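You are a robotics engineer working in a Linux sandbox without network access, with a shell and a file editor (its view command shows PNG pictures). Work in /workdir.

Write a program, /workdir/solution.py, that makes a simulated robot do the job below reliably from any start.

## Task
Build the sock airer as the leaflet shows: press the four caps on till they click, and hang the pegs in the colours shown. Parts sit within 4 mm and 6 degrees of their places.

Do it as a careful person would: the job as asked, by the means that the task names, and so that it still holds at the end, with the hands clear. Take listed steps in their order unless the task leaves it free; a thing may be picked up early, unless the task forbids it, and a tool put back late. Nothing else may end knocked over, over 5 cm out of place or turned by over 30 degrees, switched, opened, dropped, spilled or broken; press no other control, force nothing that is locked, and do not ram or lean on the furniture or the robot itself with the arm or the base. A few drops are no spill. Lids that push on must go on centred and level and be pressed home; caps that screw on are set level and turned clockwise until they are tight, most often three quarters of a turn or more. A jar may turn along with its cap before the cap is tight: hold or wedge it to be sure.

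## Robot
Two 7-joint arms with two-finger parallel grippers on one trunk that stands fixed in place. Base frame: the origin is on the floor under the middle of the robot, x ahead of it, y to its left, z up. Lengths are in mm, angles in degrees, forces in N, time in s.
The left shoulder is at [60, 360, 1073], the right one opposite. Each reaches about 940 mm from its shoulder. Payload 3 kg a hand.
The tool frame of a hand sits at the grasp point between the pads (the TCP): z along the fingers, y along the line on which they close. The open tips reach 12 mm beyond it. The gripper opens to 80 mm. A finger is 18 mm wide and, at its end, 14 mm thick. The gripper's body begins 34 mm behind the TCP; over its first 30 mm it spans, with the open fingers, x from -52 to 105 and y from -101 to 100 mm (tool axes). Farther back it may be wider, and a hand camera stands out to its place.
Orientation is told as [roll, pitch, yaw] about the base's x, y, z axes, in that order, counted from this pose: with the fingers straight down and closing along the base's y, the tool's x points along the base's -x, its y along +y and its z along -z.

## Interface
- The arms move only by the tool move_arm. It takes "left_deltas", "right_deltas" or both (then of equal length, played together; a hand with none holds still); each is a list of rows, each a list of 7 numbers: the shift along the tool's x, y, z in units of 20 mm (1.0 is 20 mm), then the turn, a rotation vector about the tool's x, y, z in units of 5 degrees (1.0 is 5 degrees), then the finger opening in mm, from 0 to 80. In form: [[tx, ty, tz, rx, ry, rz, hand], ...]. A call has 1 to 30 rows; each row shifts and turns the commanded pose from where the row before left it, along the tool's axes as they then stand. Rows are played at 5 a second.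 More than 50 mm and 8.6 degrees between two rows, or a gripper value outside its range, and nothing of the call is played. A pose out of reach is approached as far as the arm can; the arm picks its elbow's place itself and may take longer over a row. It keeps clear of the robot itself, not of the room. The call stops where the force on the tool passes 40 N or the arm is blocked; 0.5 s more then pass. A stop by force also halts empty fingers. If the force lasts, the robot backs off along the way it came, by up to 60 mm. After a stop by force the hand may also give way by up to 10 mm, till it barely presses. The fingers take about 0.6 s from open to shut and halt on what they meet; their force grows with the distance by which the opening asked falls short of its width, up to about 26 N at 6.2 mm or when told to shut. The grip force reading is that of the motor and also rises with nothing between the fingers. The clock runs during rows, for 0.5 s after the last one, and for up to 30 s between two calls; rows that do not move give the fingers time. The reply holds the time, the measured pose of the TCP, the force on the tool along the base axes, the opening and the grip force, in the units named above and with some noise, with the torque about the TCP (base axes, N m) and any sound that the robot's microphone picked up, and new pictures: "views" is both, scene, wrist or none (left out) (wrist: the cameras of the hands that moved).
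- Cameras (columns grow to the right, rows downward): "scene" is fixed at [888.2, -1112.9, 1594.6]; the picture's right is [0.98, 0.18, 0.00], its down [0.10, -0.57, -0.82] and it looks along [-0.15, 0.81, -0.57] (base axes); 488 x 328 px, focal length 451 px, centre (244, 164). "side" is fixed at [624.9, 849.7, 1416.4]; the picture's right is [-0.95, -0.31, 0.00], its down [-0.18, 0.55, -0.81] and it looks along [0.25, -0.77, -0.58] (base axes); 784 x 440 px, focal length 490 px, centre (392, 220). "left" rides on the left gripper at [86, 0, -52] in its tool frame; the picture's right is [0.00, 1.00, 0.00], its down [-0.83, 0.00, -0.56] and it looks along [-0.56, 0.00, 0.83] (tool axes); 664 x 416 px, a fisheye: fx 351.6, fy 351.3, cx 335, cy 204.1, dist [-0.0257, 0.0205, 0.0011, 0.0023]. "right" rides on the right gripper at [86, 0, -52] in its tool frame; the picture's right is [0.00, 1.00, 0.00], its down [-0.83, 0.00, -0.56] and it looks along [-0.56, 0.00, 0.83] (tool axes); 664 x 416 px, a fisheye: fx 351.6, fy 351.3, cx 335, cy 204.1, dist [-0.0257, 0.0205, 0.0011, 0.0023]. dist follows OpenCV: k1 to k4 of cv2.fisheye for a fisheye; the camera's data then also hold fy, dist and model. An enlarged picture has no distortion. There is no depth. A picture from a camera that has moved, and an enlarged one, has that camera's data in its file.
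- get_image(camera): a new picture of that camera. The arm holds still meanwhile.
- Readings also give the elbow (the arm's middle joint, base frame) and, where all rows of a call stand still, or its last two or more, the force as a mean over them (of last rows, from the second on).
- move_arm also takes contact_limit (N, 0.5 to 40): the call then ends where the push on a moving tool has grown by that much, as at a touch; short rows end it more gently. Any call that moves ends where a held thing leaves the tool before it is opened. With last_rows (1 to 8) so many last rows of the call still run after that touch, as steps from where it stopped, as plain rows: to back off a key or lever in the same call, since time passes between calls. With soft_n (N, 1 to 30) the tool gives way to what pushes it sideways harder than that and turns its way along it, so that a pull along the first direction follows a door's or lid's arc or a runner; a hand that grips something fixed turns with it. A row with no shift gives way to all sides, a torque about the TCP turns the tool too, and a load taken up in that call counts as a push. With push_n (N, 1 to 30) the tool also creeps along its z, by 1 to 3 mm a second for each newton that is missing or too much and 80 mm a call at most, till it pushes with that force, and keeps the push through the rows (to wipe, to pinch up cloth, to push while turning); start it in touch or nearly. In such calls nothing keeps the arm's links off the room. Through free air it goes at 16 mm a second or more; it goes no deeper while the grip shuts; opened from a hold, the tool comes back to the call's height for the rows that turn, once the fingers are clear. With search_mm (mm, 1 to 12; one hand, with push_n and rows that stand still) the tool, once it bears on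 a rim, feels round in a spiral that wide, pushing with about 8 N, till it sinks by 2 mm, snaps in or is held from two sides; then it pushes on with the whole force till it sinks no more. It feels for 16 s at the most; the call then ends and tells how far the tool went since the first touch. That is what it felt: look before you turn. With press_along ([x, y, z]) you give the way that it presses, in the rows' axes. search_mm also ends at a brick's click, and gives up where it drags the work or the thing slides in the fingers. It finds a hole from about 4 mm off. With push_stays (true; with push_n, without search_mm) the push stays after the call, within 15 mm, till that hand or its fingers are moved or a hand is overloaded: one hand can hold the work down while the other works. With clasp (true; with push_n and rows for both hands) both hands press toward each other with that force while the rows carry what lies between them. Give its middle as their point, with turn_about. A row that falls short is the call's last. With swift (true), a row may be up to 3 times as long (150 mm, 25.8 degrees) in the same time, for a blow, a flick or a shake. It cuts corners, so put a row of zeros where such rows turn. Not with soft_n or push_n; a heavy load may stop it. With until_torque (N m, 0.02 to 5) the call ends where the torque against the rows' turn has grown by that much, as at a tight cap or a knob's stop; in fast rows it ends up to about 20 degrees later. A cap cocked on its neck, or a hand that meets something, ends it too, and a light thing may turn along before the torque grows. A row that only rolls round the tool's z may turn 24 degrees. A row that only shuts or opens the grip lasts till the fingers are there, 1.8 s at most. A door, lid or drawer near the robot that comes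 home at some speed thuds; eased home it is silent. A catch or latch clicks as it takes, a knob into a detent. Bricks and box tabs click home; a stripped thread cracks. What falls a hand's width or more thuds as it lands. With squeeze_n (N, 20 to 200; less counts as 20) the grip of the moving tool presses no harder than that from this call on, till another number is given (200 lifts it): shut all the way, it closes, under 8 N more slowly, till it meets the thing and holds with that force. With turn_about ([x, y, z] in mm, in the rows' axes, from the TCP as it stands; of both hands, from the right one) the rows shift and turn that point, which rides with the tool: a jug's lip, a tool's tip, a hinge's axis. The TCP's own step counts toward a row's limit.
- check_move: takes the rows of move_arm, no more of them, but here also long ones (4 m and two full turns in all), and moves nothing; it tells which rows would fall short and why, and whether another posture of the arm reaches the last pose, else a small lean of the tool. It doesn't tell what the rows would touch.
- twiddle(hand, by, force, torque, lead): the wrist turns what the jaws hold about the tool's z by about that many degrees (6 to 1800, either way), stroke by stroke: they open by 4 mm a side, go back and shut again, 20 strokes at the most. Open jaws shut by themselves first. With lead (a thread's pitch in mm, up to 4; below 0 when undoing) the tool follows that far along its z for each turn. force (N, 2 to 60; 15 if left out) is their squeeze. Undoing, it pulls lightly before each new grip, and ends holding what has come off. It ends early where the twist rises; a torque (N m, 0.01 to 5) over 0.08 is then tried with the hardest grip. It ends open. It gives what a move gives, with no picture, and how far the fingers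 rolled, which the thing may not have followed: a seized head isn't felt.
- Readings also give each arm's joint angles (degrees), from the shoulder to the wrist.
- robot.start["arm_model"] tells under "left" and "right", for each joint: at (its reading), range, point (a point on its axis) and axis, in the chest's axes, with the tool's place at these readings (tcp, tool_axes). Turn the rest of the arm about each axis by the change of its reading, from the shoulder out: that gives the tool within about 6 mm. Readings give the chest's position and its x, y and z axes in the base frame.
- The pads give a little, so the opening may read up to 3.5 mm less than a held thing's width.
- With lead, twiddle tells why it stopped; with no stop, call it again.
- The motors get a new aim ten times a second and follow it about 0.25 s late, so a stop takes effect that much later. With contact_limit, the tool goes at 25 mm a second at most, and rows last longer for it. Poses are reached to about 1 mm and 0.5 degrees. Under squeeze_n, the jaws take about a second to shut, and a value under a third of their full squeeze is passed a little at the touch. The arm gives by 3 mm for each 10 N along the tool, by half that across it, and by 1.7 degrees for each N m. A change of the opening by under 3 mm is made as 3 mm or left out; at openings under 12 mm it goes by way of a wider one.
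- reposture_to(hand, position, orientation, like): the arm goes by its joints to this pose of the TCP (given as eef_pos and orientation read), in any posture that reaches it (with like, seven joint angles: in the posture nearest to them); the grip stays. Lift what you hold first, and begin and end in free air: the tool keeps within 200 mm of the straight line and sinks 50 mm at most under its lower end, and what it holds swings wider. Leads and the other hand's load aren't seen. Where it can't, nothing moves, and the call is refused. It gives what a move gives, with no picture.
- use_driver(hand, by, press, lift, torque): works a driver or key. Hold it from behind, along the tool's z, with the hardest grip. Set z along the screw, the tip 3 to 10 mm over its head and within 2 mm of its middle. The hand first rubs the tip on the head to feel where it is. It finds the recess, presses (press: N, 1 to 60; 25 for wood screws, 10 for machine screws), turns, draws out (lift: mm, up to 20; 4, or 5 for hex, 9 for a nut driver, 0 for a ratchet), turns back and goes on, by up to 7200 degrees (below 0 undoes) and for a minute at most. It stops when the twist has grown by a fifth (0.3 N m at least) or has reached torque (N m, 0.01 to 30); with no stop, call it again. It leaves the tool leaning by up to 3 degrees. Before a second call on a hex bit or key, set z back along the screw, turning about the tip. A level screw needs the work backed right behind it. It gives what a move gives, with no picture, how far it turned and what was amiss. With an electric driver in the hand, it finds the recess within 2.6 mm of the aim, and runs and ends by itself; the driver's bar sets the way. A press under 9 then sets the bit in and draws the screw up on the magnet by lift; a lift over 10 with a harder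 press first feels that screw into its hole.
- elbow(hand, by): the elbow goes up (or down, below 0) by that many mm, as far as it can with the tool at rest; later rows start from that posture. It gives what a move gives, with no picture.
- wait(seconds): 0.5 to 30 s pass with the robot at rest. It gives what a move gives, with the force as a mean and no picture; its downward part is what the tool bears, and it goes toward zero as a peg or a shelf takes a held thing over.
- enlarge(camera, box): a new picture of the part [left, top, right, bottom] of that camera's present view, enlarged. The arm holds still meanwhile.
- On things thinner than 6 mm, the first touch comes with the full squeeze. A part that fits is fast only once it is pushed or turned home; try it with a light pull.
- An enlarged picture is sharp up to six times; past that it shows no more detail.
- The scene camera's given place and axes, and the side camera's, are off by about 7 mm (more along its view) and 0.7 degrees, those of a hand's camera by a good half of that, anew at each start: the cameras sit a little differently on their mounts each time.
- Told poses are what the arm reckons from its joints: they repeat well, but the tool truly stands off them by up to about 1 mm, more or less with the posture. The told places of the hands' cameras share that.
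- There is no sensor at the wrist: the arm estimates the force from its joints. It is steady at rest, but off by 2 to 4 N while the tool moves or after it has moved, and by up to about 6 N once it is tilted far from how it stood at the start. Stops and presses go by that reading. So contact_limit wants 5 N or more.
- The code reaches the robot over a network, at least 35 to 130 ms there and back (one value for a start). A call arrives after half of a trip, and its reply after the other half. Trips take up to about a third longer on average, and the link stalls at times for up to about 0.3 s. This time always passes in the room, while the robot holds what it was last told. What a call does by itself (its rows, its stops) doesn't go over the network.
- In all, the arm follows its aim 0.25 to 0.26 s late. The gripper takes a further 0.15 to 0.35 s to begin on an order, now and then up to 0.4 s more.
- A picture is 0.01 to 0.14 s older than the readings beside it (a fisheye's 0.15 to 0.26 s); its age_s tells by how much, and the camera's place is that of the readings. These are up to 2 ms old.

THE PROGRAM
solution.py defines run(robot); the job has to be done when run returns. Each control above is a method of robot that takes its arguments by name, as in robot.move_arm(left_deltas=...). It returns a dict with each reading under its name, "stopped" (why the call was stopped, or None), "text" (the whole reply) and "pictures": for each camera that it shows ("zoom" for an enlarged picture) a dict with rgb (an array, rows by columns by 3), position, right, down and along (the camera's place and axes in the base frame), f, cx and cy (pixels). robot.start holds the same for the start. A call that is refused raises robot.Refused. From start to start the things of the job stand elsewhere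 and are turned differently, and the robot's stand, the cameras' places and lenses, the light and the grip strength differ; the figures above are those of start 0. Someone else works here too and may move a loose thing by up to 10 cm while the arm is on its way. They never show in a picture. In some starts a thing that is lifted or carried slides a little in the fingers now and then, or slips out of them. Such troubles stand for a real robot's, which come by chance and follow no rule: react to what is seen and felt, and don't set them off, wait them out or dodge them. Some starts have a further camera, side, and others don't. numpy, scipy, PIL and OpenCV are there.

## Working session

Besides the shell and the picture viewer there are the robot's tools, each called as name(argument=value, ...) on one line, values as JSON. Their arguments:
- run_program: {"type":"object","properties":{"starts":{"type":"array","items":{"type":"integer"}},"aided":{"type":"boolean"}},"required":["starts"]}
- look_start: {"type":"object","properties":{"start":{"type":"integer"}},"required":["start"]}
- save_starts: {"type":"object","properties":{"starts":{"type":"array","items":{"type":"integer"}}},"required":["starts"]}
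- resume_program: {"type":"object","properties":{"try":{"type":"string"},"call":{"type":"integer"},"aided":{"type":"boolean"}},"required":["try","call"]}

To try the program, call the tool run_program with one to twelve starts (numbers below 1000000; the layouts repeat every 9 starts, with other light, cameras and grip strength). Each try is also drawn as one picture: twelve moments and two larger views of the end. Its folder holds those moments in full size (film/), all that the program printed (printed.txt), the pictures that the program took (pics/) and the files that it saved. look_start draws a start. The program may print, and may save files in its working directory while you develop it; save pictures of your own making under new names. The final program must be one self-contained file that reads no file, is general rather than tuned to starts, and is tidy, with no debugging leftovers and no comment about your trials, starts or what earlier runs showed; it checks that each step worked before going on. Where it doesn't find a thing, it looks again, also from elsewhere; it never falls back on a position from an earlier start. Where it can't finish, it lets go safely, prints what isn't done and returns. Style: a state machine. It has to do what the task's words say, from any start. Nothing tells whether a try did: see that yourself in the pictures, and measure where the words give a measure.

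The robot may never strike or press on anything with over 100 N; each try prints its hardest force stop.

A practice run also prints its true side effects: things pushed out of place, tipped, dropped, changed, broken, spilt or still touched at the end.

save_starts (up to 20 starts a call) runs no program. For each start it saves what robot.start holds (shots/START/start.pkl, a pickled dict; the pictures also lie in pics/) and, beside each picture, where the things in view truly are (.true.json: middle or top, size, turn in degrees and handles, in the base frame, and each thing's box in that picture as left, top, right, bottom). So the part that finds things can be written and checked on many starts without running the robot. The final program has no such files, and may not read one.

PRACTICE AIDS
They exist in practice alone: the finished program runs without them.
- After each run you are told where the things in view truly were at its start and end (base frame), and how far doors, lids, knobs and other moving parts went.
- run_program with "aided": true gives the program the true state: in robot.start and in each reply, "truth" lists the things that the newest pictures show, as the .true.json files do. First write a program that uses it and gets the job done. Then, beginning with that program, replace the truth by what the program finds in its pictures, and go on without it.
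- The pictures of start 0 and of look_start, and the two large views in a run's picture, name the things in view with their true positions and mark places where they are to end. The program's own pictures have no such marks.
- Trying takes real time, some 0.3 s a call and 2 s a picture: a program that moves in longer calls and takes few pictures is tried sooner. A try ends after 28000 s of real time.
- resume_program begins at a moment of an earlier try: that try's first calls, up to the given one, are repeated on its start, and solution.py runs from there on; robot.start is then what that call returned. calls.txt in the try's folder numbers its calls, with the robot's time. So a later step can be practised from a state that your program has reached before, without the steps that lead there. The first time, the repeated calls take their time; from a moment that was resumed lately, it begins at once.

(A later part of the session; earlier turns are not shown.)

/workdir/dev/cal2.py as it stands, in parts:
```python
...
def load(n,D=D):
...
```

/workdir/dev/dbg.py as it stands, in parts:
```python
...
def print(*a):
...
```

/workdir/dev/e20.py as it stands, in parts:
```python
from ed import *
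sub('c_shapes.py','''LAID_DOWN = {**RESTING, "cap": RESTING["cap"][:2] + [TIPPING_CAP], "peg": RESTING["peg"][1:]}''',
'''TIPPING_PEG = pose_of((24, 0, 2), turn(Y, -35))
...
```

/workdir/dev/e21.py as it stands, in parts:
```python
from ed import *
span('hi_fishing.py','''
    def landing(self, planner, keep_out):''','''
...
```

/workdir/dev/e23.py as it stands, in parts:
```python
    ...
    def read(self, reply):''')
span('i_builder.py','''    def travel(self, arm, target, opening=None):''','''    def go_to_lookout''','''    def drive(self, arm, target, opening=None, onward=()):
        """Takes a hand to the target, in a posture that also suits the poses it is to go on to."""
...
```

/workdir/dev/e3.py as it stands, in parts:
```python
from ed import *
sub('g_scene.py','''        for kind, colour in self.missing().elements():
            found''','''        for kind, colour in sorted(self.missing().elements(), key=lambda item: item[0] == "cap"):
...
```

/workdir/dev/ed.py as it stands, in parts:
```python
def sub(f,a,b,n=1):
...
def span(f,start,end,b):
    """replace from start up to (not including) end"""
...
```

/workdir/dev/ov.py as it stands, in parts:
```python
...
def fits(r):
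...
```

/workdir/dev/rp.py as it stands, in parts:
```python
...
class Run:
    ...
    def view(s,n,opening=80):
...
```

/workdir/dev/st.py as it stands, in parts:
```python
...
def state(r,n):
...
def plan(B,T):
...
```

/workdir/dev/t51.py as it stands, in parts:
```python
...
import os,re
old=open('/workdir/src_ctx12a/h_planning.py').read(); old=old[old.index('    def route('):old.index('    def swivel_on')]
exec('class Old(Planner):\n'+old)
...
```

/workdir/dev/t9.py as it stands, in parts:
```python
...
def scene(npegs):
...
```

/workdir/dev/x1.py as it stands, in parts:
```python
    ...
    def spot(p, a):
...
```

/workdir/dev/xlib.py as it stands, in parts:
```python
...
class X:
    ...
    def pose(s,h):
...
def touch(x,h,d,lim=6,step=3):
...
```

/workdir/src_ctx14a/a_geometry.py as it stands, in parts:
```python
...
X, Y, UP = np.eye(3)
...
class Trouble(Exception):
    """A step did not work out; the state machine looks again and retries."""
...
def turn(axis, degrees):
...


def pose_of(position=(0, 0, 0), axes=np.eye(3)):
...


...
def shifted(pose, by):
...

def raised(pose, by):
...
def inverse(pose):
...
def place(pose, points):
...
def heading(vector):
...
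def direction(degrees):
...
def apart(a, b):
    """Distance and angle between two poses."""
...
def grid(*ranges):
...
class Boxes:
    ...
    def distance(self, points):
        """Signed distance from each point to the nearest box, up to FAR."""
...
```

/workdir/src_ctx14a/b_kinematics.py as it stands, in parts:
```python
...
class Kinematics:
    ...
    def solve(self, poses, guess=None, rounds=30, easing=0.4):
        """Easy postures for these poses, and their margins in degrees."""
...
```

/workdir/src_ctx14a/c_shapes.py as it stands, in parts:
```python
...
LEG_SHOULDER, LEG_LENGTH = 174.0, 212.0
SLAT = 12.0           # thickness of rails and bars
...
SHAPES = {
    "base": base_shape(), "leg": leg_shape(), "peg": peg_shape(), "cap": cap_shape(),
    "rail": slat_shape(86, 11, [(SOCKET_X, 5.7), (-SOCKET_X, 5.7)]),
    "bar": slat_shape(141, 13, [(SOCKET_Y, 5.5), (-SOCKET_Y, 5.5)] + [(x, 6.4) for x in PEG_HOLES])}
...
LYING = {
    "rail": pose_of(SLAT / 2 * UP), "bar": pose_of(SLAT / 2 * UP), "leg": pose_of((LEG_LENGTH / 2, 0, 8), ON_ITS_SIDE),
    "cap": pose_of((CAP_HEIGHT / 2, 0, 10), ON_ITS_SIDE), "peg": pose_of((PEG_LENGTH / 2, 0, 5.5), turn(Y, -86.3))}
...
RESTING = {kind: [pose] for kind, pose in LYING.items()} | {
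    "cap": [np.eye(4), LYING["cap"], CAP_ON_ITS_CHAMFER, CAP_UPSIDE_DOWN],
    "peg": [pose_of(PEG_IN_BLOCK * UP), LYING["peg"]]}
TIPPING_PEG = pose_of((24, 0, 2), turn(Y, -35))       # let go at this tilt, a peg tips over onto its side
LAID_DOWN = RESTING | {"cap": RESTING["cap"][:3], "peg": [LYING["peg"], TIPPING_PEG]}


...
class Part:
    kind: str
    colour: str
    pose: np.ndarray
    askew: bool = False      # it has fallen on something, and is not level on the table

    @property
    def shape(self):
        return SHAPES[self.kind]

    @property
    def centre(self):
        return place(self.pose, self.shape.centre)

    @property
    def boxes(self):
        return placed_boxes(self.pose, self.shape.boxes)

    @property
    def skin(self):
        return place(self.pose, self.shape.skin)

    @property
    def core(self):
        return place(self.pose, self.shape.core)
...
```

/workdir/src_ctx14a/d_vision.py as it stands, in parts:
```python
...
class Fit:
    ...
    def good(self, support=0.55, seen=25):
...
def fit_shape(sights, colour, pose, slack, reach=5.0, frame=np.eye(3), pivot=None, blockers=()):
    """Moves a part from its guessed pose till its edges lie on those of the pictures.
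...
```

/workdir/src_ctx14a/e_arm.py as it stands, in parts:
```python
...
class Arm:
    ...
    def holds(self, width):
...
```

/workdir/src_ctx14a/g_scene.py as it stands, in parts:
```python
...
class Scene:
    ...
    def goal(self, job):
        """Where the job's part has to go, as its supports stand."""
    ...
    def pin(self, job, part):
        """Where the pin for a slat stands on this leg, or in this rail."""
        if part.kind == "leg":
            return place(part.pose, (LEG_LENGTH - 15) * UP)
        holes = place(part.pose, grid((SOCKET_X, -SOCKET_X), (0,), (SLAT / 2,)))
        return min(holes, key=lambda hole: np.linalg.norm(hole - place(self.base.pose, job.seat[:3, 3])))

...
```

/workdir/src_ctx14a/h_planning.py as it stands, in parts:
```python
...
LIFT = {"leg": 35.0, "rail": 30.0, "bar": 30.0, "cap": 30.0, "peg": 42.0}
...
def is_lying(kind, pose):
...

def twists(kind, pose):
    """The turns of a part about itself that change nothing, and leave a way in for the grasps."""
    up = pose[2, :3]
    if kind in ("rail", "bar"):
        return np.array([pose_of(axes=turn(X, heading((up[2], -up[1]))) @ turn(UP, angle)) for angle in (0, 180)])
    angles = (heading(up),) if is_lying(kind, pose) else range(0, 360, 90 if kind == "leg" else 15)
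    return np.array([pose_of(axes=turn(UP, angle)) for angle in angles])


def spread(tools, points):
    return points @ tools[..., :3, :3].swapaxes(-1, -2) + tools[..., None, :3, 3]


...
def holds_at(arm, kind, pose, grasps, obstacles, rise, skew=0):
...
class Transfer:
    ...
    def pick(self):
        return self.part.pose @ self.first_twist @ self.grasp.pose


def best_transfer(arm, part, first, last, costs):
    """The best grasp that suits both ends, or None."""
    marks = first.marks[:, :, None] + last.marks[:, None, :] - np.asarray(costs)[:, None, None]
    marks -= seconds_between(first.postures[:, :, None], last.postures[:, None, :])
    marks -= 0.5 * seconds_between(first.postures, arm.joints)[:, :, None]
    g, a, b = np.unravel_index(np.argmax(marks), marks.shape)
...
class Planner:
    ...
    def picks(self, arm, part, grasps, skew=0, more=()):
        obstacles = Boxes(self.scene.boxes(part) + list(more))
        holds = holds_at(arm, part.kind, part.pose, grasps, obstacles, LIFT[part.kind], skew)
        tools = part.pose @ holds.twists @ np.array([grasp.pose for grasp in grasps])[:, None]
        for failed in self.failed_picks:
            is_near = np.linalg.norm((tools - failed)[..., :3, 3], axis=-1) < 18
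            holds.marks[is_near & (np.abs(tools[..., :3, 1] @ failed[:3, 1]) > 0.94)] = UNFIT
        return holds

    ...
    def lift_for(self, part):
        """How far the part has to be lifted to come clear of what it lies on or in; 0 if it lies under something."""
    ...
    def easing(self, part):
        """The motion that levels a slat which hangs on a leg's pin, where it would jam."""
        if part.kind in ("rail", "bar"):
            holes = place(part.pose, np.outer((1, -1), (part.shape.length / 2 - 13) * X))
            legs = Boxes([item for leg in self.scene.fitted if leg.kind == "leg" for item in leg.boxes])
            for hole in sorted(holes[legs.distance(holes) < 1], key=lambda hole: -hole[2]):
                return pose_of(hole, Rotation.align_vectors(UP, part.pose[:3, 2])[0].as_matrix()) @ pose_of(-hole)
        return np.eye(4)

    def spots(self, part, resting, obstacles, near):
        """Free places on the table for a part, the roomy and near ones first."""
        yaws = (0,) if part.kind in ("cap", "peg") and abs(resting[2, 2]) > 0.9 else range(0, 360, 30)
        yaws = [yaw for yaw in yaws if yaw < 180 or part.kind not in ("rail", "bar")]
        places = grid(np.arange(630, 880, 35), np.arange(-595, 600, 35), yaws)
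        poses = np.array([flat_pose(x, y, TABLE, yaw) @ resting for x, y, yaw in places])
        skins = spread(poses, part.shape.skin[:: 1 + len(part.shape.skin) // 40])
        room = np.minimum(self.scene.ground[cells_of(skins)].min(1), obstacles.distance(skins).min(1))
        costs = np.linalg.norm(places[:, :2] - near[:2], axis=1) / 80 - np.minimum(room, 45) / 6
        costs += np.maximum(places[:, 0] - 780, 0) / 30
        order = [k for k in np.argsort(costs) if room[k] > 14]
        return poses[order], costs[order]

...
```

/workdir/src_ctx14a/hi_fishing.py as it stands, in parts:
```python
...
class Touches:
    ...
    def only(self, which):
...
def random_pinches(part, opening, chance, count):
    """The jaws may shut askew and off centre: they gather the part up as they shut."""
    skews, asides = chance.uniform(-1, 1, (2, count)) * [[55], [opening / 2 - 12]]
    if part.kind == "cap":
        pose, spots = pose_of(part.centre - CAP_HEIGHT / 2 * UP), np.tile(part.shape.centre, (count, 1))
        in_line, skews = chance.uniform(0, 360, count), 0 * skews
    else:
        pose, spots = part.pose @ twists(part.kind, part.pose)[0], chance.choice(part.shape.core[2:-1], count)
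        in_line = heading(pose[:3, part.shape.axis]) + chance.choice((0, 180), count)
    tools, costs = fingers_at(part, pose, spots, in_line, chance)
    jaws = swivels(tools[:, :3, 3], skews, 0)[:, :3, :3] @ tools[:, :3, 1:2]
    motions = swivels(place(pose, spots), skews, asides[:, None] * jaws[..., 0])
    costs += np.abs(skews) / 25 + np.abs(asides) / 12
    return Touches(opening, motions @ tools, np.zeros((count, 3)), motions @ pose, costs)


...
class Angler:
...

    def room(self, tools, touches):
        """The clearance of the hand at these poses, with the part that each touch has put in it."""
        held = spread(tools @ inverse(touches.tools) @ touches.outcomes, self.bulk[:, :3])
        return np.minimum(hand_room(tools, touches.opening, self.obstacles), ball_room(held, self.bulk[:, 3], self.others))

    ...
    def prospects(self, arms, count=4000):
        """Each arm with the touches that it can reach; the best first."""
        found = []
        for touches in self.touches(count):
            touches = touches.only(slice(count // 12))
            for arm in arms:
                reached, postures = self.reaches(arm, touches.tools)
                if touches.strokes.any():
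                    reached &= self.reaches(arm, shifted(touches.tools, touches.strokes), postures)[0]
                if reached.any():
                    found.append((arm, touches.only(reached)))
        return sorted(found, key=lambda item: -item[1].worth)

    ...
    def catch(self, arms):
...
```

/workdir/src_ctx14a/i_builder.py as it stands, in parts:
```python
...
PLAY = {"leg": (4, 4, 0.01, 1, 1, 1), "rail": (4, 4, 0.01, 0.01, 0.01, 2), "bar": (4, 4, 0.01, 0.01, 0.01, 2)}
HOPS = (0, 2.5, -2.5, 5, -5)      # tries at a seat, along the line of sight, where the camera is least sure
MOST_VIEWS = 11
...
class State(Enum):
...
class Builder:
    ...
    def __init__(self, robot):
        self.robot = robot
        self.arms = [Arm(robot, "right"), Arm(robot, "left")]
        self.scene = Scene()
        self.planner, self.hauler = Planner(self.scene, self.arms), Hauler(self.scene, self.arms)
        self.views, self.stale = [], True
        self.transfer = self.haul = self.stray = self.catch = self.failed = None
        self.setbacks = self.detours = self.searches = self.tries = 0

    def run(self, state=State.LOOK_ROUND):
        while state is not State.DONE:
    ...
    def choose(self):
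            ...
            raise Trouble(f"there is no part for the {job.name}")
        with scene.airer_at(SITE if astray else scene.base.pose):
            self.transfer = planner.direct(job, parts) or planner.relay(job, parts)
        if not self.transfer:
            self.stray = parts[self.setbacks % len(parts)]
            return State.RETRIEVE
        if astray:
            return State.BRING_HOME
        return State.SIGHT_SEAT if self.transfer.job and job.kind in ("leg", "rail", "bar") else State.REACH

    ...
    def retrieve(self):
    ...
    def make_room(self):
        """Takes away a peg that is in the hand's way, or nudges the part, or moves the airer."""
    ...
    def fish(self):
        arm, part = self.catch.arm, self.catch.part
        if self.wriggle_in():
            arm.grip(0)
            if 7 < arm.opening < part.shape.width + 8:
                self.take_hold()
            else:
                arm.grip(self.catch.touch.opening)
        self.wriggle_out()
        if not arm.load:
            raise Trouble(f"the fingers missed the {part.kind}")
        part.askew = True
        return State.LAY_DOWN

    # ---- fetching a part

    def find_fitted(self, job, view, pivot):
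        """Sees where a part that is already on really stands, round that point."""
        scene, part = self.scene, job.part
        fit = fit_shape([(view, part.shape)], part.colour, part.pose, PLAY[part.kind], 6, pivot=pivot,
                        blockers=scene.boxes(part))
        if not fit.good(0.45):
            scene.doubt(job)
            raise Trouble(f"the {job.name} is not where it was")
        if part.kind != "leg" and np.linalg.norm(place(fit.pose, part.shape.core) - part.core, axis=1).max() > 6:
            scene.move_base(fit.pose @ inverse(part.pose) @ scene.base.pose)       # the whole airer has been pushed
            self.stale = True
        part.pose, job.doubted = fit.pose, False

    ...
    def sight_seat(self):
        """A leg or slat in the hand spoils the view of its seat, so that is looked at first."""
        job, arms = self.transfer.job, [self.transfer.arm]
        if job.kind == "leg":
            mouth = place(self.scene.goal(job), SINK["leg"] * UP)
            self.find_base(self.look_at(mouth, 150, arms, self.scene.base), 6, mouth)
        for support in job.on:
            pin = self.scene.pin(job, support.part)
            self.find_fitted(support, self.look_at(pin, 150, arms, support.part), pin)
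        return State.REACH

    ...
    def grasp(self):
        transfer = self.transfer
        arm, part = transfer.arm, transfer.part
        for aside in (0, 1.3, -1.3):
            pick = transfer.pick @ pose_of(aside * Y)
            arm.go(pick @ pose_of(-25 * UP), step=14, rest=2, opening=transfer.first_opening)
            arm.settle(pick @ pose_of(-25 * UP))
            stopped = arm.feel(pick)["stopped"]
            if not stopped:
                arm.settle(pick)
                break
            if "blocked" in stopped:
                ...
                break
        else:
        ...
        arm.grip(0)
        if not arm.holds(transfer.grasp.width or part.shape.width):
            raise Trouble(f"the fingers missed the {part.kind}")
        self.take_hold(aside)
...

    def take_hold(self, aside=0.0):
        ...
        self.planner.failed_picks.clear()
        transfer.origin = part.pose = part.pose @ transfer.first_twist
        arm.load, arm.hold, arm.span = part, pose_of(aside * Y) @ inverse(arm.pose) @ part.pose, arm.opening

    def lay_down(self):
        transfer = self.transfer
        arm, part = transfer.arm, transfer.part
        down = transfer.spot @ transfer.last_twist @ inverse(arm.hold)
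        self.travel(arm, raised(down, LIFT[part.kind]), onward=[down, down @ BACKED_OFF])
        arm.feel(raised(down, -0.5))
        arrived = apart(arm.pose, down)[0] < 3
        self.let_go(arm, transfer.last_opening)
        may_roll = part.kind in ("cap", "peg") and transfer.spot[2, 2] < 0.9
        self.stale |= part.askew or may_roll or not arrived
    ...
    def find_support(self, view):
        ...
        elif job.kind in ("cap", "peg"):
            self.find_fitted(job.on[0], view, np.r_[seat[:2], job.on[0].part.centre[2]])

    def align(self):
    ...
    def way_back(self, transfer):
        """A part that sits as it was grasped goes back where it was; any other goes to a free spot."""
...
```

View /workdir/runs/037_start611/film.png

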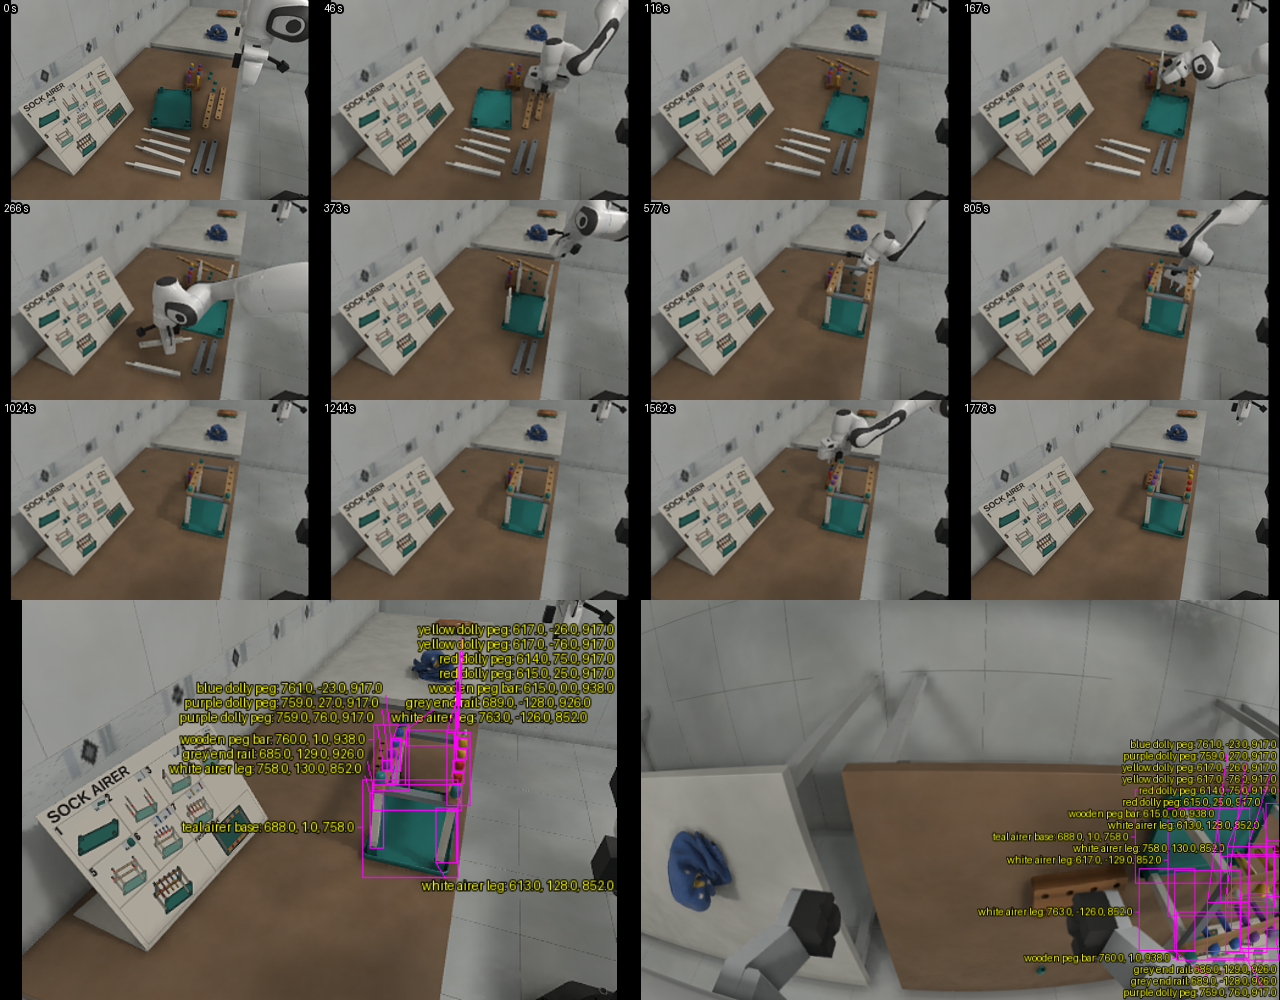

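```bash
cd /workdir/dev; cat > /tmp/e.py <<'EOF'
from ed import *
sub('c_shapes.py','''LAID_DOWN = RESTING | {"cap": RESTING["cap"][:3], "peg": [LYING["peg"], TIPPING_PEG]}
''','''TIPPING_SLAT = [pose_of(height * UP, turn(X, 55)) for height in (24, 33, 42)]      # and a slat falls flat
LAID_DOWN = {"leg": RESTING["leg"], "rail": RESTING["rail"] + TIPPING_SLAT, "bar": RESTING["bar"] + TIPPING_SLAT,
             "cap": RESTING["cap"][:3], "peg": [LYING["peg"], TIPPING_PEG]}
''')
sub('c_shapes.py','''    @property
    def in_block(self):''','''    @property
    def is_slat(self):
        return self.kind in ("rail", "bar")

    @property
    def levelling(self):
        """The roll that a slat makes when the jaws shut on its edges."""
        return pose_of(axes=turn(X, self.is_slat * heading((self.pose[2, 2], -self.pose[2, 1]))))

    @property
    def in_block(self):''')
span('h_planning.py','def twists(kind, pose):','def spread(','''def twists(kind, pose):
    """The turns of a part about itself that change nothing, and leave a way in for the grasps."""
    if kind in ("rail", "bar"):
        angles = (0, 180)
    else:
        angles = (heading(pose[2, :3]),) if is_lying(kind, pose) else range(0, 360, 90 if kind == "leg" else 15)
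    return np.array([pose_of(axes=turn(UP, angle)) for angle in angles])


''')
sub('h_planning.py','''        holds = holds_at(arm, part.kind, part.pose, grasps, obstacles, LIFT[part.kind], skew)
''','''        holds = holds_at(arm, part.kind, part.pose @ part.levelling, grasps, obstacles, LIFT[part.kind], skew)
        holds.twists = part.levelling @ holds.twists
''')
sub('h_planning.py','''        yaws = (0,) if part.kind in ("cap", "peg") and abs(resting[2, 2]) > 0.9 else range(0, 360, 30)
        yaws = [yaw for yaw in yaws if yaw < 180 or part.kind not in ("rail", "bar")]
''','''        yaws = range(0, 360 if abs(resting[2, 2]) < 0.9 else 180 if part.is_slat else 30, 30)
''')
sub('h_planning.py','''        if part.kind in ("rail", "bar"):
            holes = place(part.pose, np.outer''','''        if part.is_slat:
            holes = place(part.pose, np.outer''')
sub('h_planning.py','''        return self.part.pose @ self.first_twist @ self.grasp.pose

''','''        return self.part.pose @ self.first_twist @ self.grasp.pose

    @property
    def hides_seat(self):
        """A leg or slat in the hand spoils the view of its seat, and so does a part that is seen from above."""
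        return self.part.kind not in ("cap", "peg") or self.grasp.pose[2, 0] > 0.7

''')
sub('hi_fishing.py','''        pose, spots = part.pose @ twists(part.kind, part.pose)[0], chance.choice(part.shape.core[2:-1], count)
''','''        pose = part.pose @ part.levelling @ twists(part.kind, part.pose)[0]
        spots = chance.choice(part.shape.core[2:-1], count)
''')
sub('hi_fishing.py','''    def room(self, tools, touches):
        """The clearance''','''    def has_way(self, poses):
        """Whether the part gets to these poses without passing through anything."""
        core, shares = self.part.core, np.linspace(0.1, 0.9, 9)[:, None, None, None]
        rooms = self.others.distance(core + shares * (spread(poses, self.part.shape.core) - core))
        return rooms.min((0, 2)) > min(self.others.distance(core).min(), 5.5) - 3

    def room(self, tools, touches):
        """The clearance''')
sub('hi_fishing.py','''            touches = touches.only(slice(count // 12))
''','''            touches = touches.only(slice(count // 12))
            touches = touches.only(self.has_way(touches.outcomes))
''')
sub('g_scene.py','''        """Where the pin for a slat stands on this leg, or in this rail."""
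        if part.kind == "leg":
            return place(part.pose, (LEG_LENGTH - 15) * UP)
''','''        """Where the job's part meets this leg, rail or bar."""
        if part.kind == "leg":
            return place(part.pose, (LEG_LENGTH - 15) * UP)
        if part.kind == "bar":
            return np.r_[self.goal(job)[:2, 3], part.centre[2] + SLAT / 2]
''')
sub('i_builder.py','''State.SIGHT_SEAT if self.transfer.job and job.kind in ("leg", "rail", "bar") else''','''State.SIGHT_SEAT if self.transfer.job and self.transfer.hides_seat else''')
sub('i_builder.py','''        """A leg or slat in the hand spoils the view of its seat, so that is looked at first."""''','''        """Looks at the seat while the hand is still empty."""''')
sub('i_builder.py','''    def find_fitted(self, job, view, pivot):''','''    def find_fitted(self, job, view, pivot, slack=None):''')
sub('i_builder.py','''part.pose, PLAY[part.kind], 6, pivot=pivot,
                        blockers=scene.boxes(part))''','''part.pose, slack or PLAY[part.kind], 6, part.pose[:3, :3],
                        pivot, scene.boxes(part))''')
sub('i_builder.py','''            self.find_fitted(job.on[0], view, np.r_[seat[:2], job.on[0].part.centre[2]])
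''','''            bar, slack = job.on[0], CROSSWISE if self.transfer.hides_seat else None
            self.find_fitted(bar, view, self.scene.pin(job, bar.part), slack)
''')
sub('i_builder.py','''HOPS = (''','''CROSSWISE = (0.01, 4, 0.01, 0.01, 0.01, 2)      # for a bar none of whose holes show
HOPS = (''')
sub('i_builder.py','''        if not arm.holds(transfer.grasp.width or part.shape.width):
''','''        if not (arm.holds(transfer.grasp.width or part.shape.width) or part.is_slat and arm.holds(SLAT)):
''')
sub('i_builder.py','''        self.tries = 0
        return State.ALIGN if transfer.job else State.LAY_DOWN
''','''        return self.carry()
''')
sub('i_builder.py','''        part.askew = True
        return State.LAY_DOWN

    # ---- fetching''','''        part.askew = True
        return self.carry()

    # ---- fetching''')
sub('i_builder.py','''        transfer.origin = part.pose = part.pose @ transfer.first_twist
        arm.load, arm.hold, arm.span = part, pose_of(aside * Y) @ inverse(arm.pose) @ part.pose, arm.opening
''','''        part.pose = part.pose @ transfer.first_twist
        if part.is_slat and arm.holds(SLAT):
            part.pose, part.askew = part.pose @ pose_of(axes=turn(X, 90)), True
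        transfer.origin = part.pose
        arm.load, arm.hold, arm.span = part, pose_of(aside * Y) @ inverse(arm.pose) @ part.pose, arm.opening

    def carry(self):
        arm, self.tries = self.transfer.arm, 0
        if arm.load.is_slat and arm.holds(SLAT):
            raise Trouble(f"the {arm.load.kind} stands on its edge")
        return State.ALIGN if self.transfer.job else State.LAY_DOWN
''')
EOF
PYTHONPATH=.:$PYTHONPATH python3 /tmp/e.py; grep -n 'in ("rail", "bar")' ../src/*.py; grep -n "LAID_DOWN" ../src/*.py; cat /tmp/sb_new.txt | wc -l
```

```text
../src/c_shapes.py:232:        return self.kind in ("rail", "bar")
../src/f_finding.py:161:        spins = ([turn(X, roll) for roll in (0, -35, 35, 90)] if kind in ("rail", "bar") else
../src/h_planning.py:80:    return kind in ("rail", "bar") or abs(pose[2, 2]) < 0.77
../src/h_planning.py:85:    if kind in ("rail", "bar"):
../src/c_shapes.py:189:LAID_DOWN = {"leg": RESTING["leg"], "rail": RESTING["rail"] + TIPPING_SLAT, "bar": RESTING["bar"] + TIPPING_SLAT,
../src/h_planning.py:333:            for (arm, part, first), resting in itertools.product(firsts[:3], LAID_DOWN[kind]):
../src/h_planning.py:387:                     for resting in (*LAID_DOWN[part.kind], as_held))
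../src/hi_fishing.py:57:    deepest = place(LAID_DOWN[part.kind][0], spots)[:, 2] + 1
18
```

```bash
cd /workdir/dev; export OMP_NUM_THREADS=1; cat > /tmp/e.py <<'EOF'
from ed import *
sub('h_planning.py','''        yaws = range(0, 360 if abs(resting[2, 2]) < 0.9 else 180 if part.is_slat else 30, 30)
        places = grid(np.arange(630, 880, 35), np.arange(-595, 600, 35), yaws)
''','''        period = 360 if abs(resting[2, 2]) < 0.9 else 180 if part.is_slat else 1
        places = grid(range(630, 880, 35), range(-595, 600, 35), range(0, period, 30))
''')
EOF
PYTHONPATH=.:$PYTHONPATH python3 /tmp/e.py; cat > t63.py <<'EOF'
from st import *
np.set_printoptions(precision=1,suppress=True)
for r,n in (('037_608',315),('037_608',373),('037_600',351),('037_600',391)):
    B=state(r,n); S=B.scene; P=B.planner; B.stray=[p for p in S.loose if p.askew][0]; p=B.stray
    t=time.process_time(); print(r,n,'roll',heading((p.pose[2,2],-p.pose[2,1])).round(),'lift',P.lift_for(p))
    s=B.retrieve(); print(' ',s,plan(B,B.transfer),'%.0fs'%(time.process_time()-t))
    if s is State.FISH: print('  out',B.catch.way_out[0][:3,3],B.catch.way_out[-1][:3,3],'outcome',B.catch.touch.outcomes[0][:3,0]*100,p.pose[:3,0]*100)
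    if s is State.MAKE_ROOM:
        s=B.make_room(); print(' ',s,plan(B,B.transfer) if s is State.REACH else B.catch.touch.strokes,'%.0fs'%(time.process_time()-t)); continue
    T=B.transfer; a=T.arm; a.pose=T.pick; a.opening=11.5; a.joints=a.kinematics.solve([a.pose])[0][0]
    B.take_hold(); a.pose=raised(a.pose,40); p.pose=a.pose@a.hold; B.failed=State.GRASP; t=time.process_time()
    T=B.way_back(T); e=T.spot@T.last_twist@inverse(a.hold)
    print('  ',T.spot[:3,3],T.spot[:3,2]*100,'tool z',e[:3,2]*100,e[:3,3],T.mark,T.last_opening,'%.0fs'%(time.process_time()-t))
EOF
python3 t63.py
```

```text
037_608 315 roll -91.0 lift 30
  State.REACH right bar (710,-278,761) y102 l0 -> SPOT (713,-477,753) y150 l0 m58 o38/38 2s
   [ 735. -490.  764.] [41.  70.9 57.4] tool z [ 28.7  49.7 -81.9] [ 711.1 -481.4  770.5] 30.15258851329319 38.0 2s
037_608 373 roll -89.0 lift 30
  State.REACH right bar (701,-243,763) y-77 l20 -> SPOT (683,-460,756) y-30 l19 m53 o38/38 2s
   [ 735. -490.  773.] [41.  70.9 57.4] tool z [ 56.6  29.6 -77. ] [ 784.  -525.1  781.4] 27.234862814986958 38.0 2s
037_600 351 roll -54.0 lift 0
  State.FISH right bar (675,-455,775) y-151 l23 -> SPOT (661,-447,756) y150 l11 m28 o80/38 10s
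  out [ 675.7 -455.7  775.1] [ 596.9 -520.8  798.4] outcome [-86.2 -46.4 -20.4] [-84.5 -49.4 -20.4]
   [ 735. -490.  764.] [41.  70.9 57.4] tool z [ 46.   38.2 -80.1] [ 658.5 -452.5  772.3] 30.754890411152157 38.0 1s
037_600 391 roll -91.0 lift 60
  State.REACH right bar (733,-489,791) y-29 l-12 -> SPOT (804,-315,753) y59 l0 m61 o38/38 1s
   [ 665. -490.  764.] [-70.9 -41.   57.4] tool z [-49.7 -28.7 -81.9] [ 668.9 -487.7  770.5] 30.824742336175376 38.0 1s
```

```bash
cd /workdir/dev; export OMP_NUM_THREADS=1; cat > t64.py <<'EOF'
"""is_seated with a displaced model"""
from st import *
import collections
np.set_printoptions(precision=1,suppress=True)
rng=np.random.default_rng(0); cnt=collections.Counter(); tot=collections.Counter()
for r in sys.argv[1:]:
    F=[f for f in fits(r) if f['state'] in('inspect','verify') and f['kind'] in('cap','peg')]
    for f in F:
        v=view(r,f['n']); P,s,n=f['fit']; truly=s>.45 and n>12 and np.linalg.norm((P-f['pose'])[:2,3])<8 and abs((P-f['pose'])[2,3])<8
        if truly and f['state']=='verify' and rng.random()<.7: continue
        for off in (0,6):
            d=off*direction(rng.uniform(0,360)); goal=shifted(f['pose'],d)
            for reach in (5,7):
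                g=fit_shape([(v,SHAPES[f['kind']])],f['colour'],goal,f['slack'],reach,goal[:3,:3],blockers=[(shifted(p,d),h) for p,h in f['blockers']])
                o=np.linalg.norm((g.pose-goal)[:3,3]*(1,1,.6))
                for tol in (5,9):
                    key=(f['state'],truly,off,reach,tol); tot[key]+=1
                    ok=g.good(.45,12) and o<tol and apart(g.pose,goal)[1]<4; cnt[key]+=ok
                    if ok and not truly and reach==7 and tol==9: print('neg passes',r,f['n'],f['kind'],'was %.2f/%d'%(s,n),(P-f['pose'])[:3,3],'now %.2f/%d'%(g.support,g.seen),(g.pose-goal)[:3,3])
for k in sorted(tot): print(k,cnt[k],tot[k])
EOF
time python3 t64.py 037_601 037_602 037_603 037_604 037_605 037_607 037_609 033_400 033_401 033_403 033_404 033_407 033_408
```

```text
neg passes 037_607 709 cap was 1.00/12 [ 0.8  1.1 -0.2] now 1.00/12 [ 0.8  1.1 -0.2]
neg passes 037_607 709 cap was 1.00/12 [ 0.8  1.1 -0.2] now 1.00/12 [-1.4 -1.1 -3.4]
neg passes 033_408 802 cap was 1.00/12 [-0.3  0.2 -0.5] now 1.00/12 [-0.3  0.2 -0.5]
neg passes 033_408 802 cap was 1.00/12 [-0.3  0.2 -0.5] now 1.00/18 [ 0.7 -2.7  4.3]
('inspect', False, 0, 5, 5) 2 2
('inspect', False, 0, 5, 9) 2 2
('inspect', False, 0, 7, 5) 2 2
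('inspect', False, 0, 7, 9) 2 2
('inspect', False, 6, 5, 5) 2 2
('inspect', False, 6, 5, 9) 2 2
('inspect', False, 6, 7, 5) 2 2
('inspect', False, 6, 7, 9) 2 2
('inspect', np.True_, 0, 5, 5) 131 133
('inspect', np.True_, 0, 5, 9) 133 133
('inspect', np.True_, 0, 7, 5) 131 133
('inspect', np.True_, 0, 7, 9) 133 133
('inspect', np.True_, 6, 5, 5) 78 133
('inspect', np.True_, 6, 5, 9) 96 133
('inspect', np.True_, 6, 7, 5) 87 133
('inspect', np.True_, 6, 7, 9) 108 133
('verify', np.False_, 0, 5, 5) 0 10
('verify', np.False_, 0, 5, 9) 0 10
('verify', np.False_, 0, 7, 5) 0 10
('verify', np.False_, 0, 7, 9) 0 10
('verify', np.False_, 6, 5, 5) 0 10
('verify', np.False_, 6, 5, 9) 0 10
('verify', np.False_, 6, 7, 5) 0 10
('verify', np.False_, 6, 7, 9) 0 10
('verify', np.True_, 0, 5, 5) 50 50
('verify', np.True_, 0, 5, 9) 50 50
('verify', np.True_, 0, 7, 5) 50 50
('verify', np.True_, 0, 7, 9) 50 50
('verify', np.True_, 6, 5, 5) 26 50
('verify', np.True_, 6, 5, 9) 42 50
('verify', np.True_, 6, 7, 5) 28 50
('verify', np.True_, 6, 7, 9) 48 50
real	0m31.101s
user	0m30.202s
sys	0m0.195s
```

```bash
cd /workdir; ls; wc -l src/*.py; ls /tmp/sb_*; wc -l /tmp/sb_*.txt; ps aux | grep python | head
```

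```text
dev
pics
runs
shots
solution.py
src
src_ctx10a
src_ctx11a
src_ctx12a
src_ctx13a
src_ctx14a
src_ctx4
src_ctx7
src_ctx8a
src_ctx9a
start0
view
   153 src/a_geometry.py
   140 src/b_kinematics.py
   249 src/c_shapes.py
   219 src/d_vision.py
   234 src/e_arm.py
   329 src/f_finding.py
   237 src/g_scene.py
   502 src/h_planning.py
   130 src/hh_hauling.py
   269 src/hi_fishing.py
   614 src/i_builder.py
  3076 total
/tmp/sb_new.txt
/tmp/sb_old.txt
  24 /tmp/sb_new.txt
  69 /tmp/sb_old.txt
  93 total
agent    13516  0.0  0.0   4320  2648 ?        S    03:33   0:00 grep python
```

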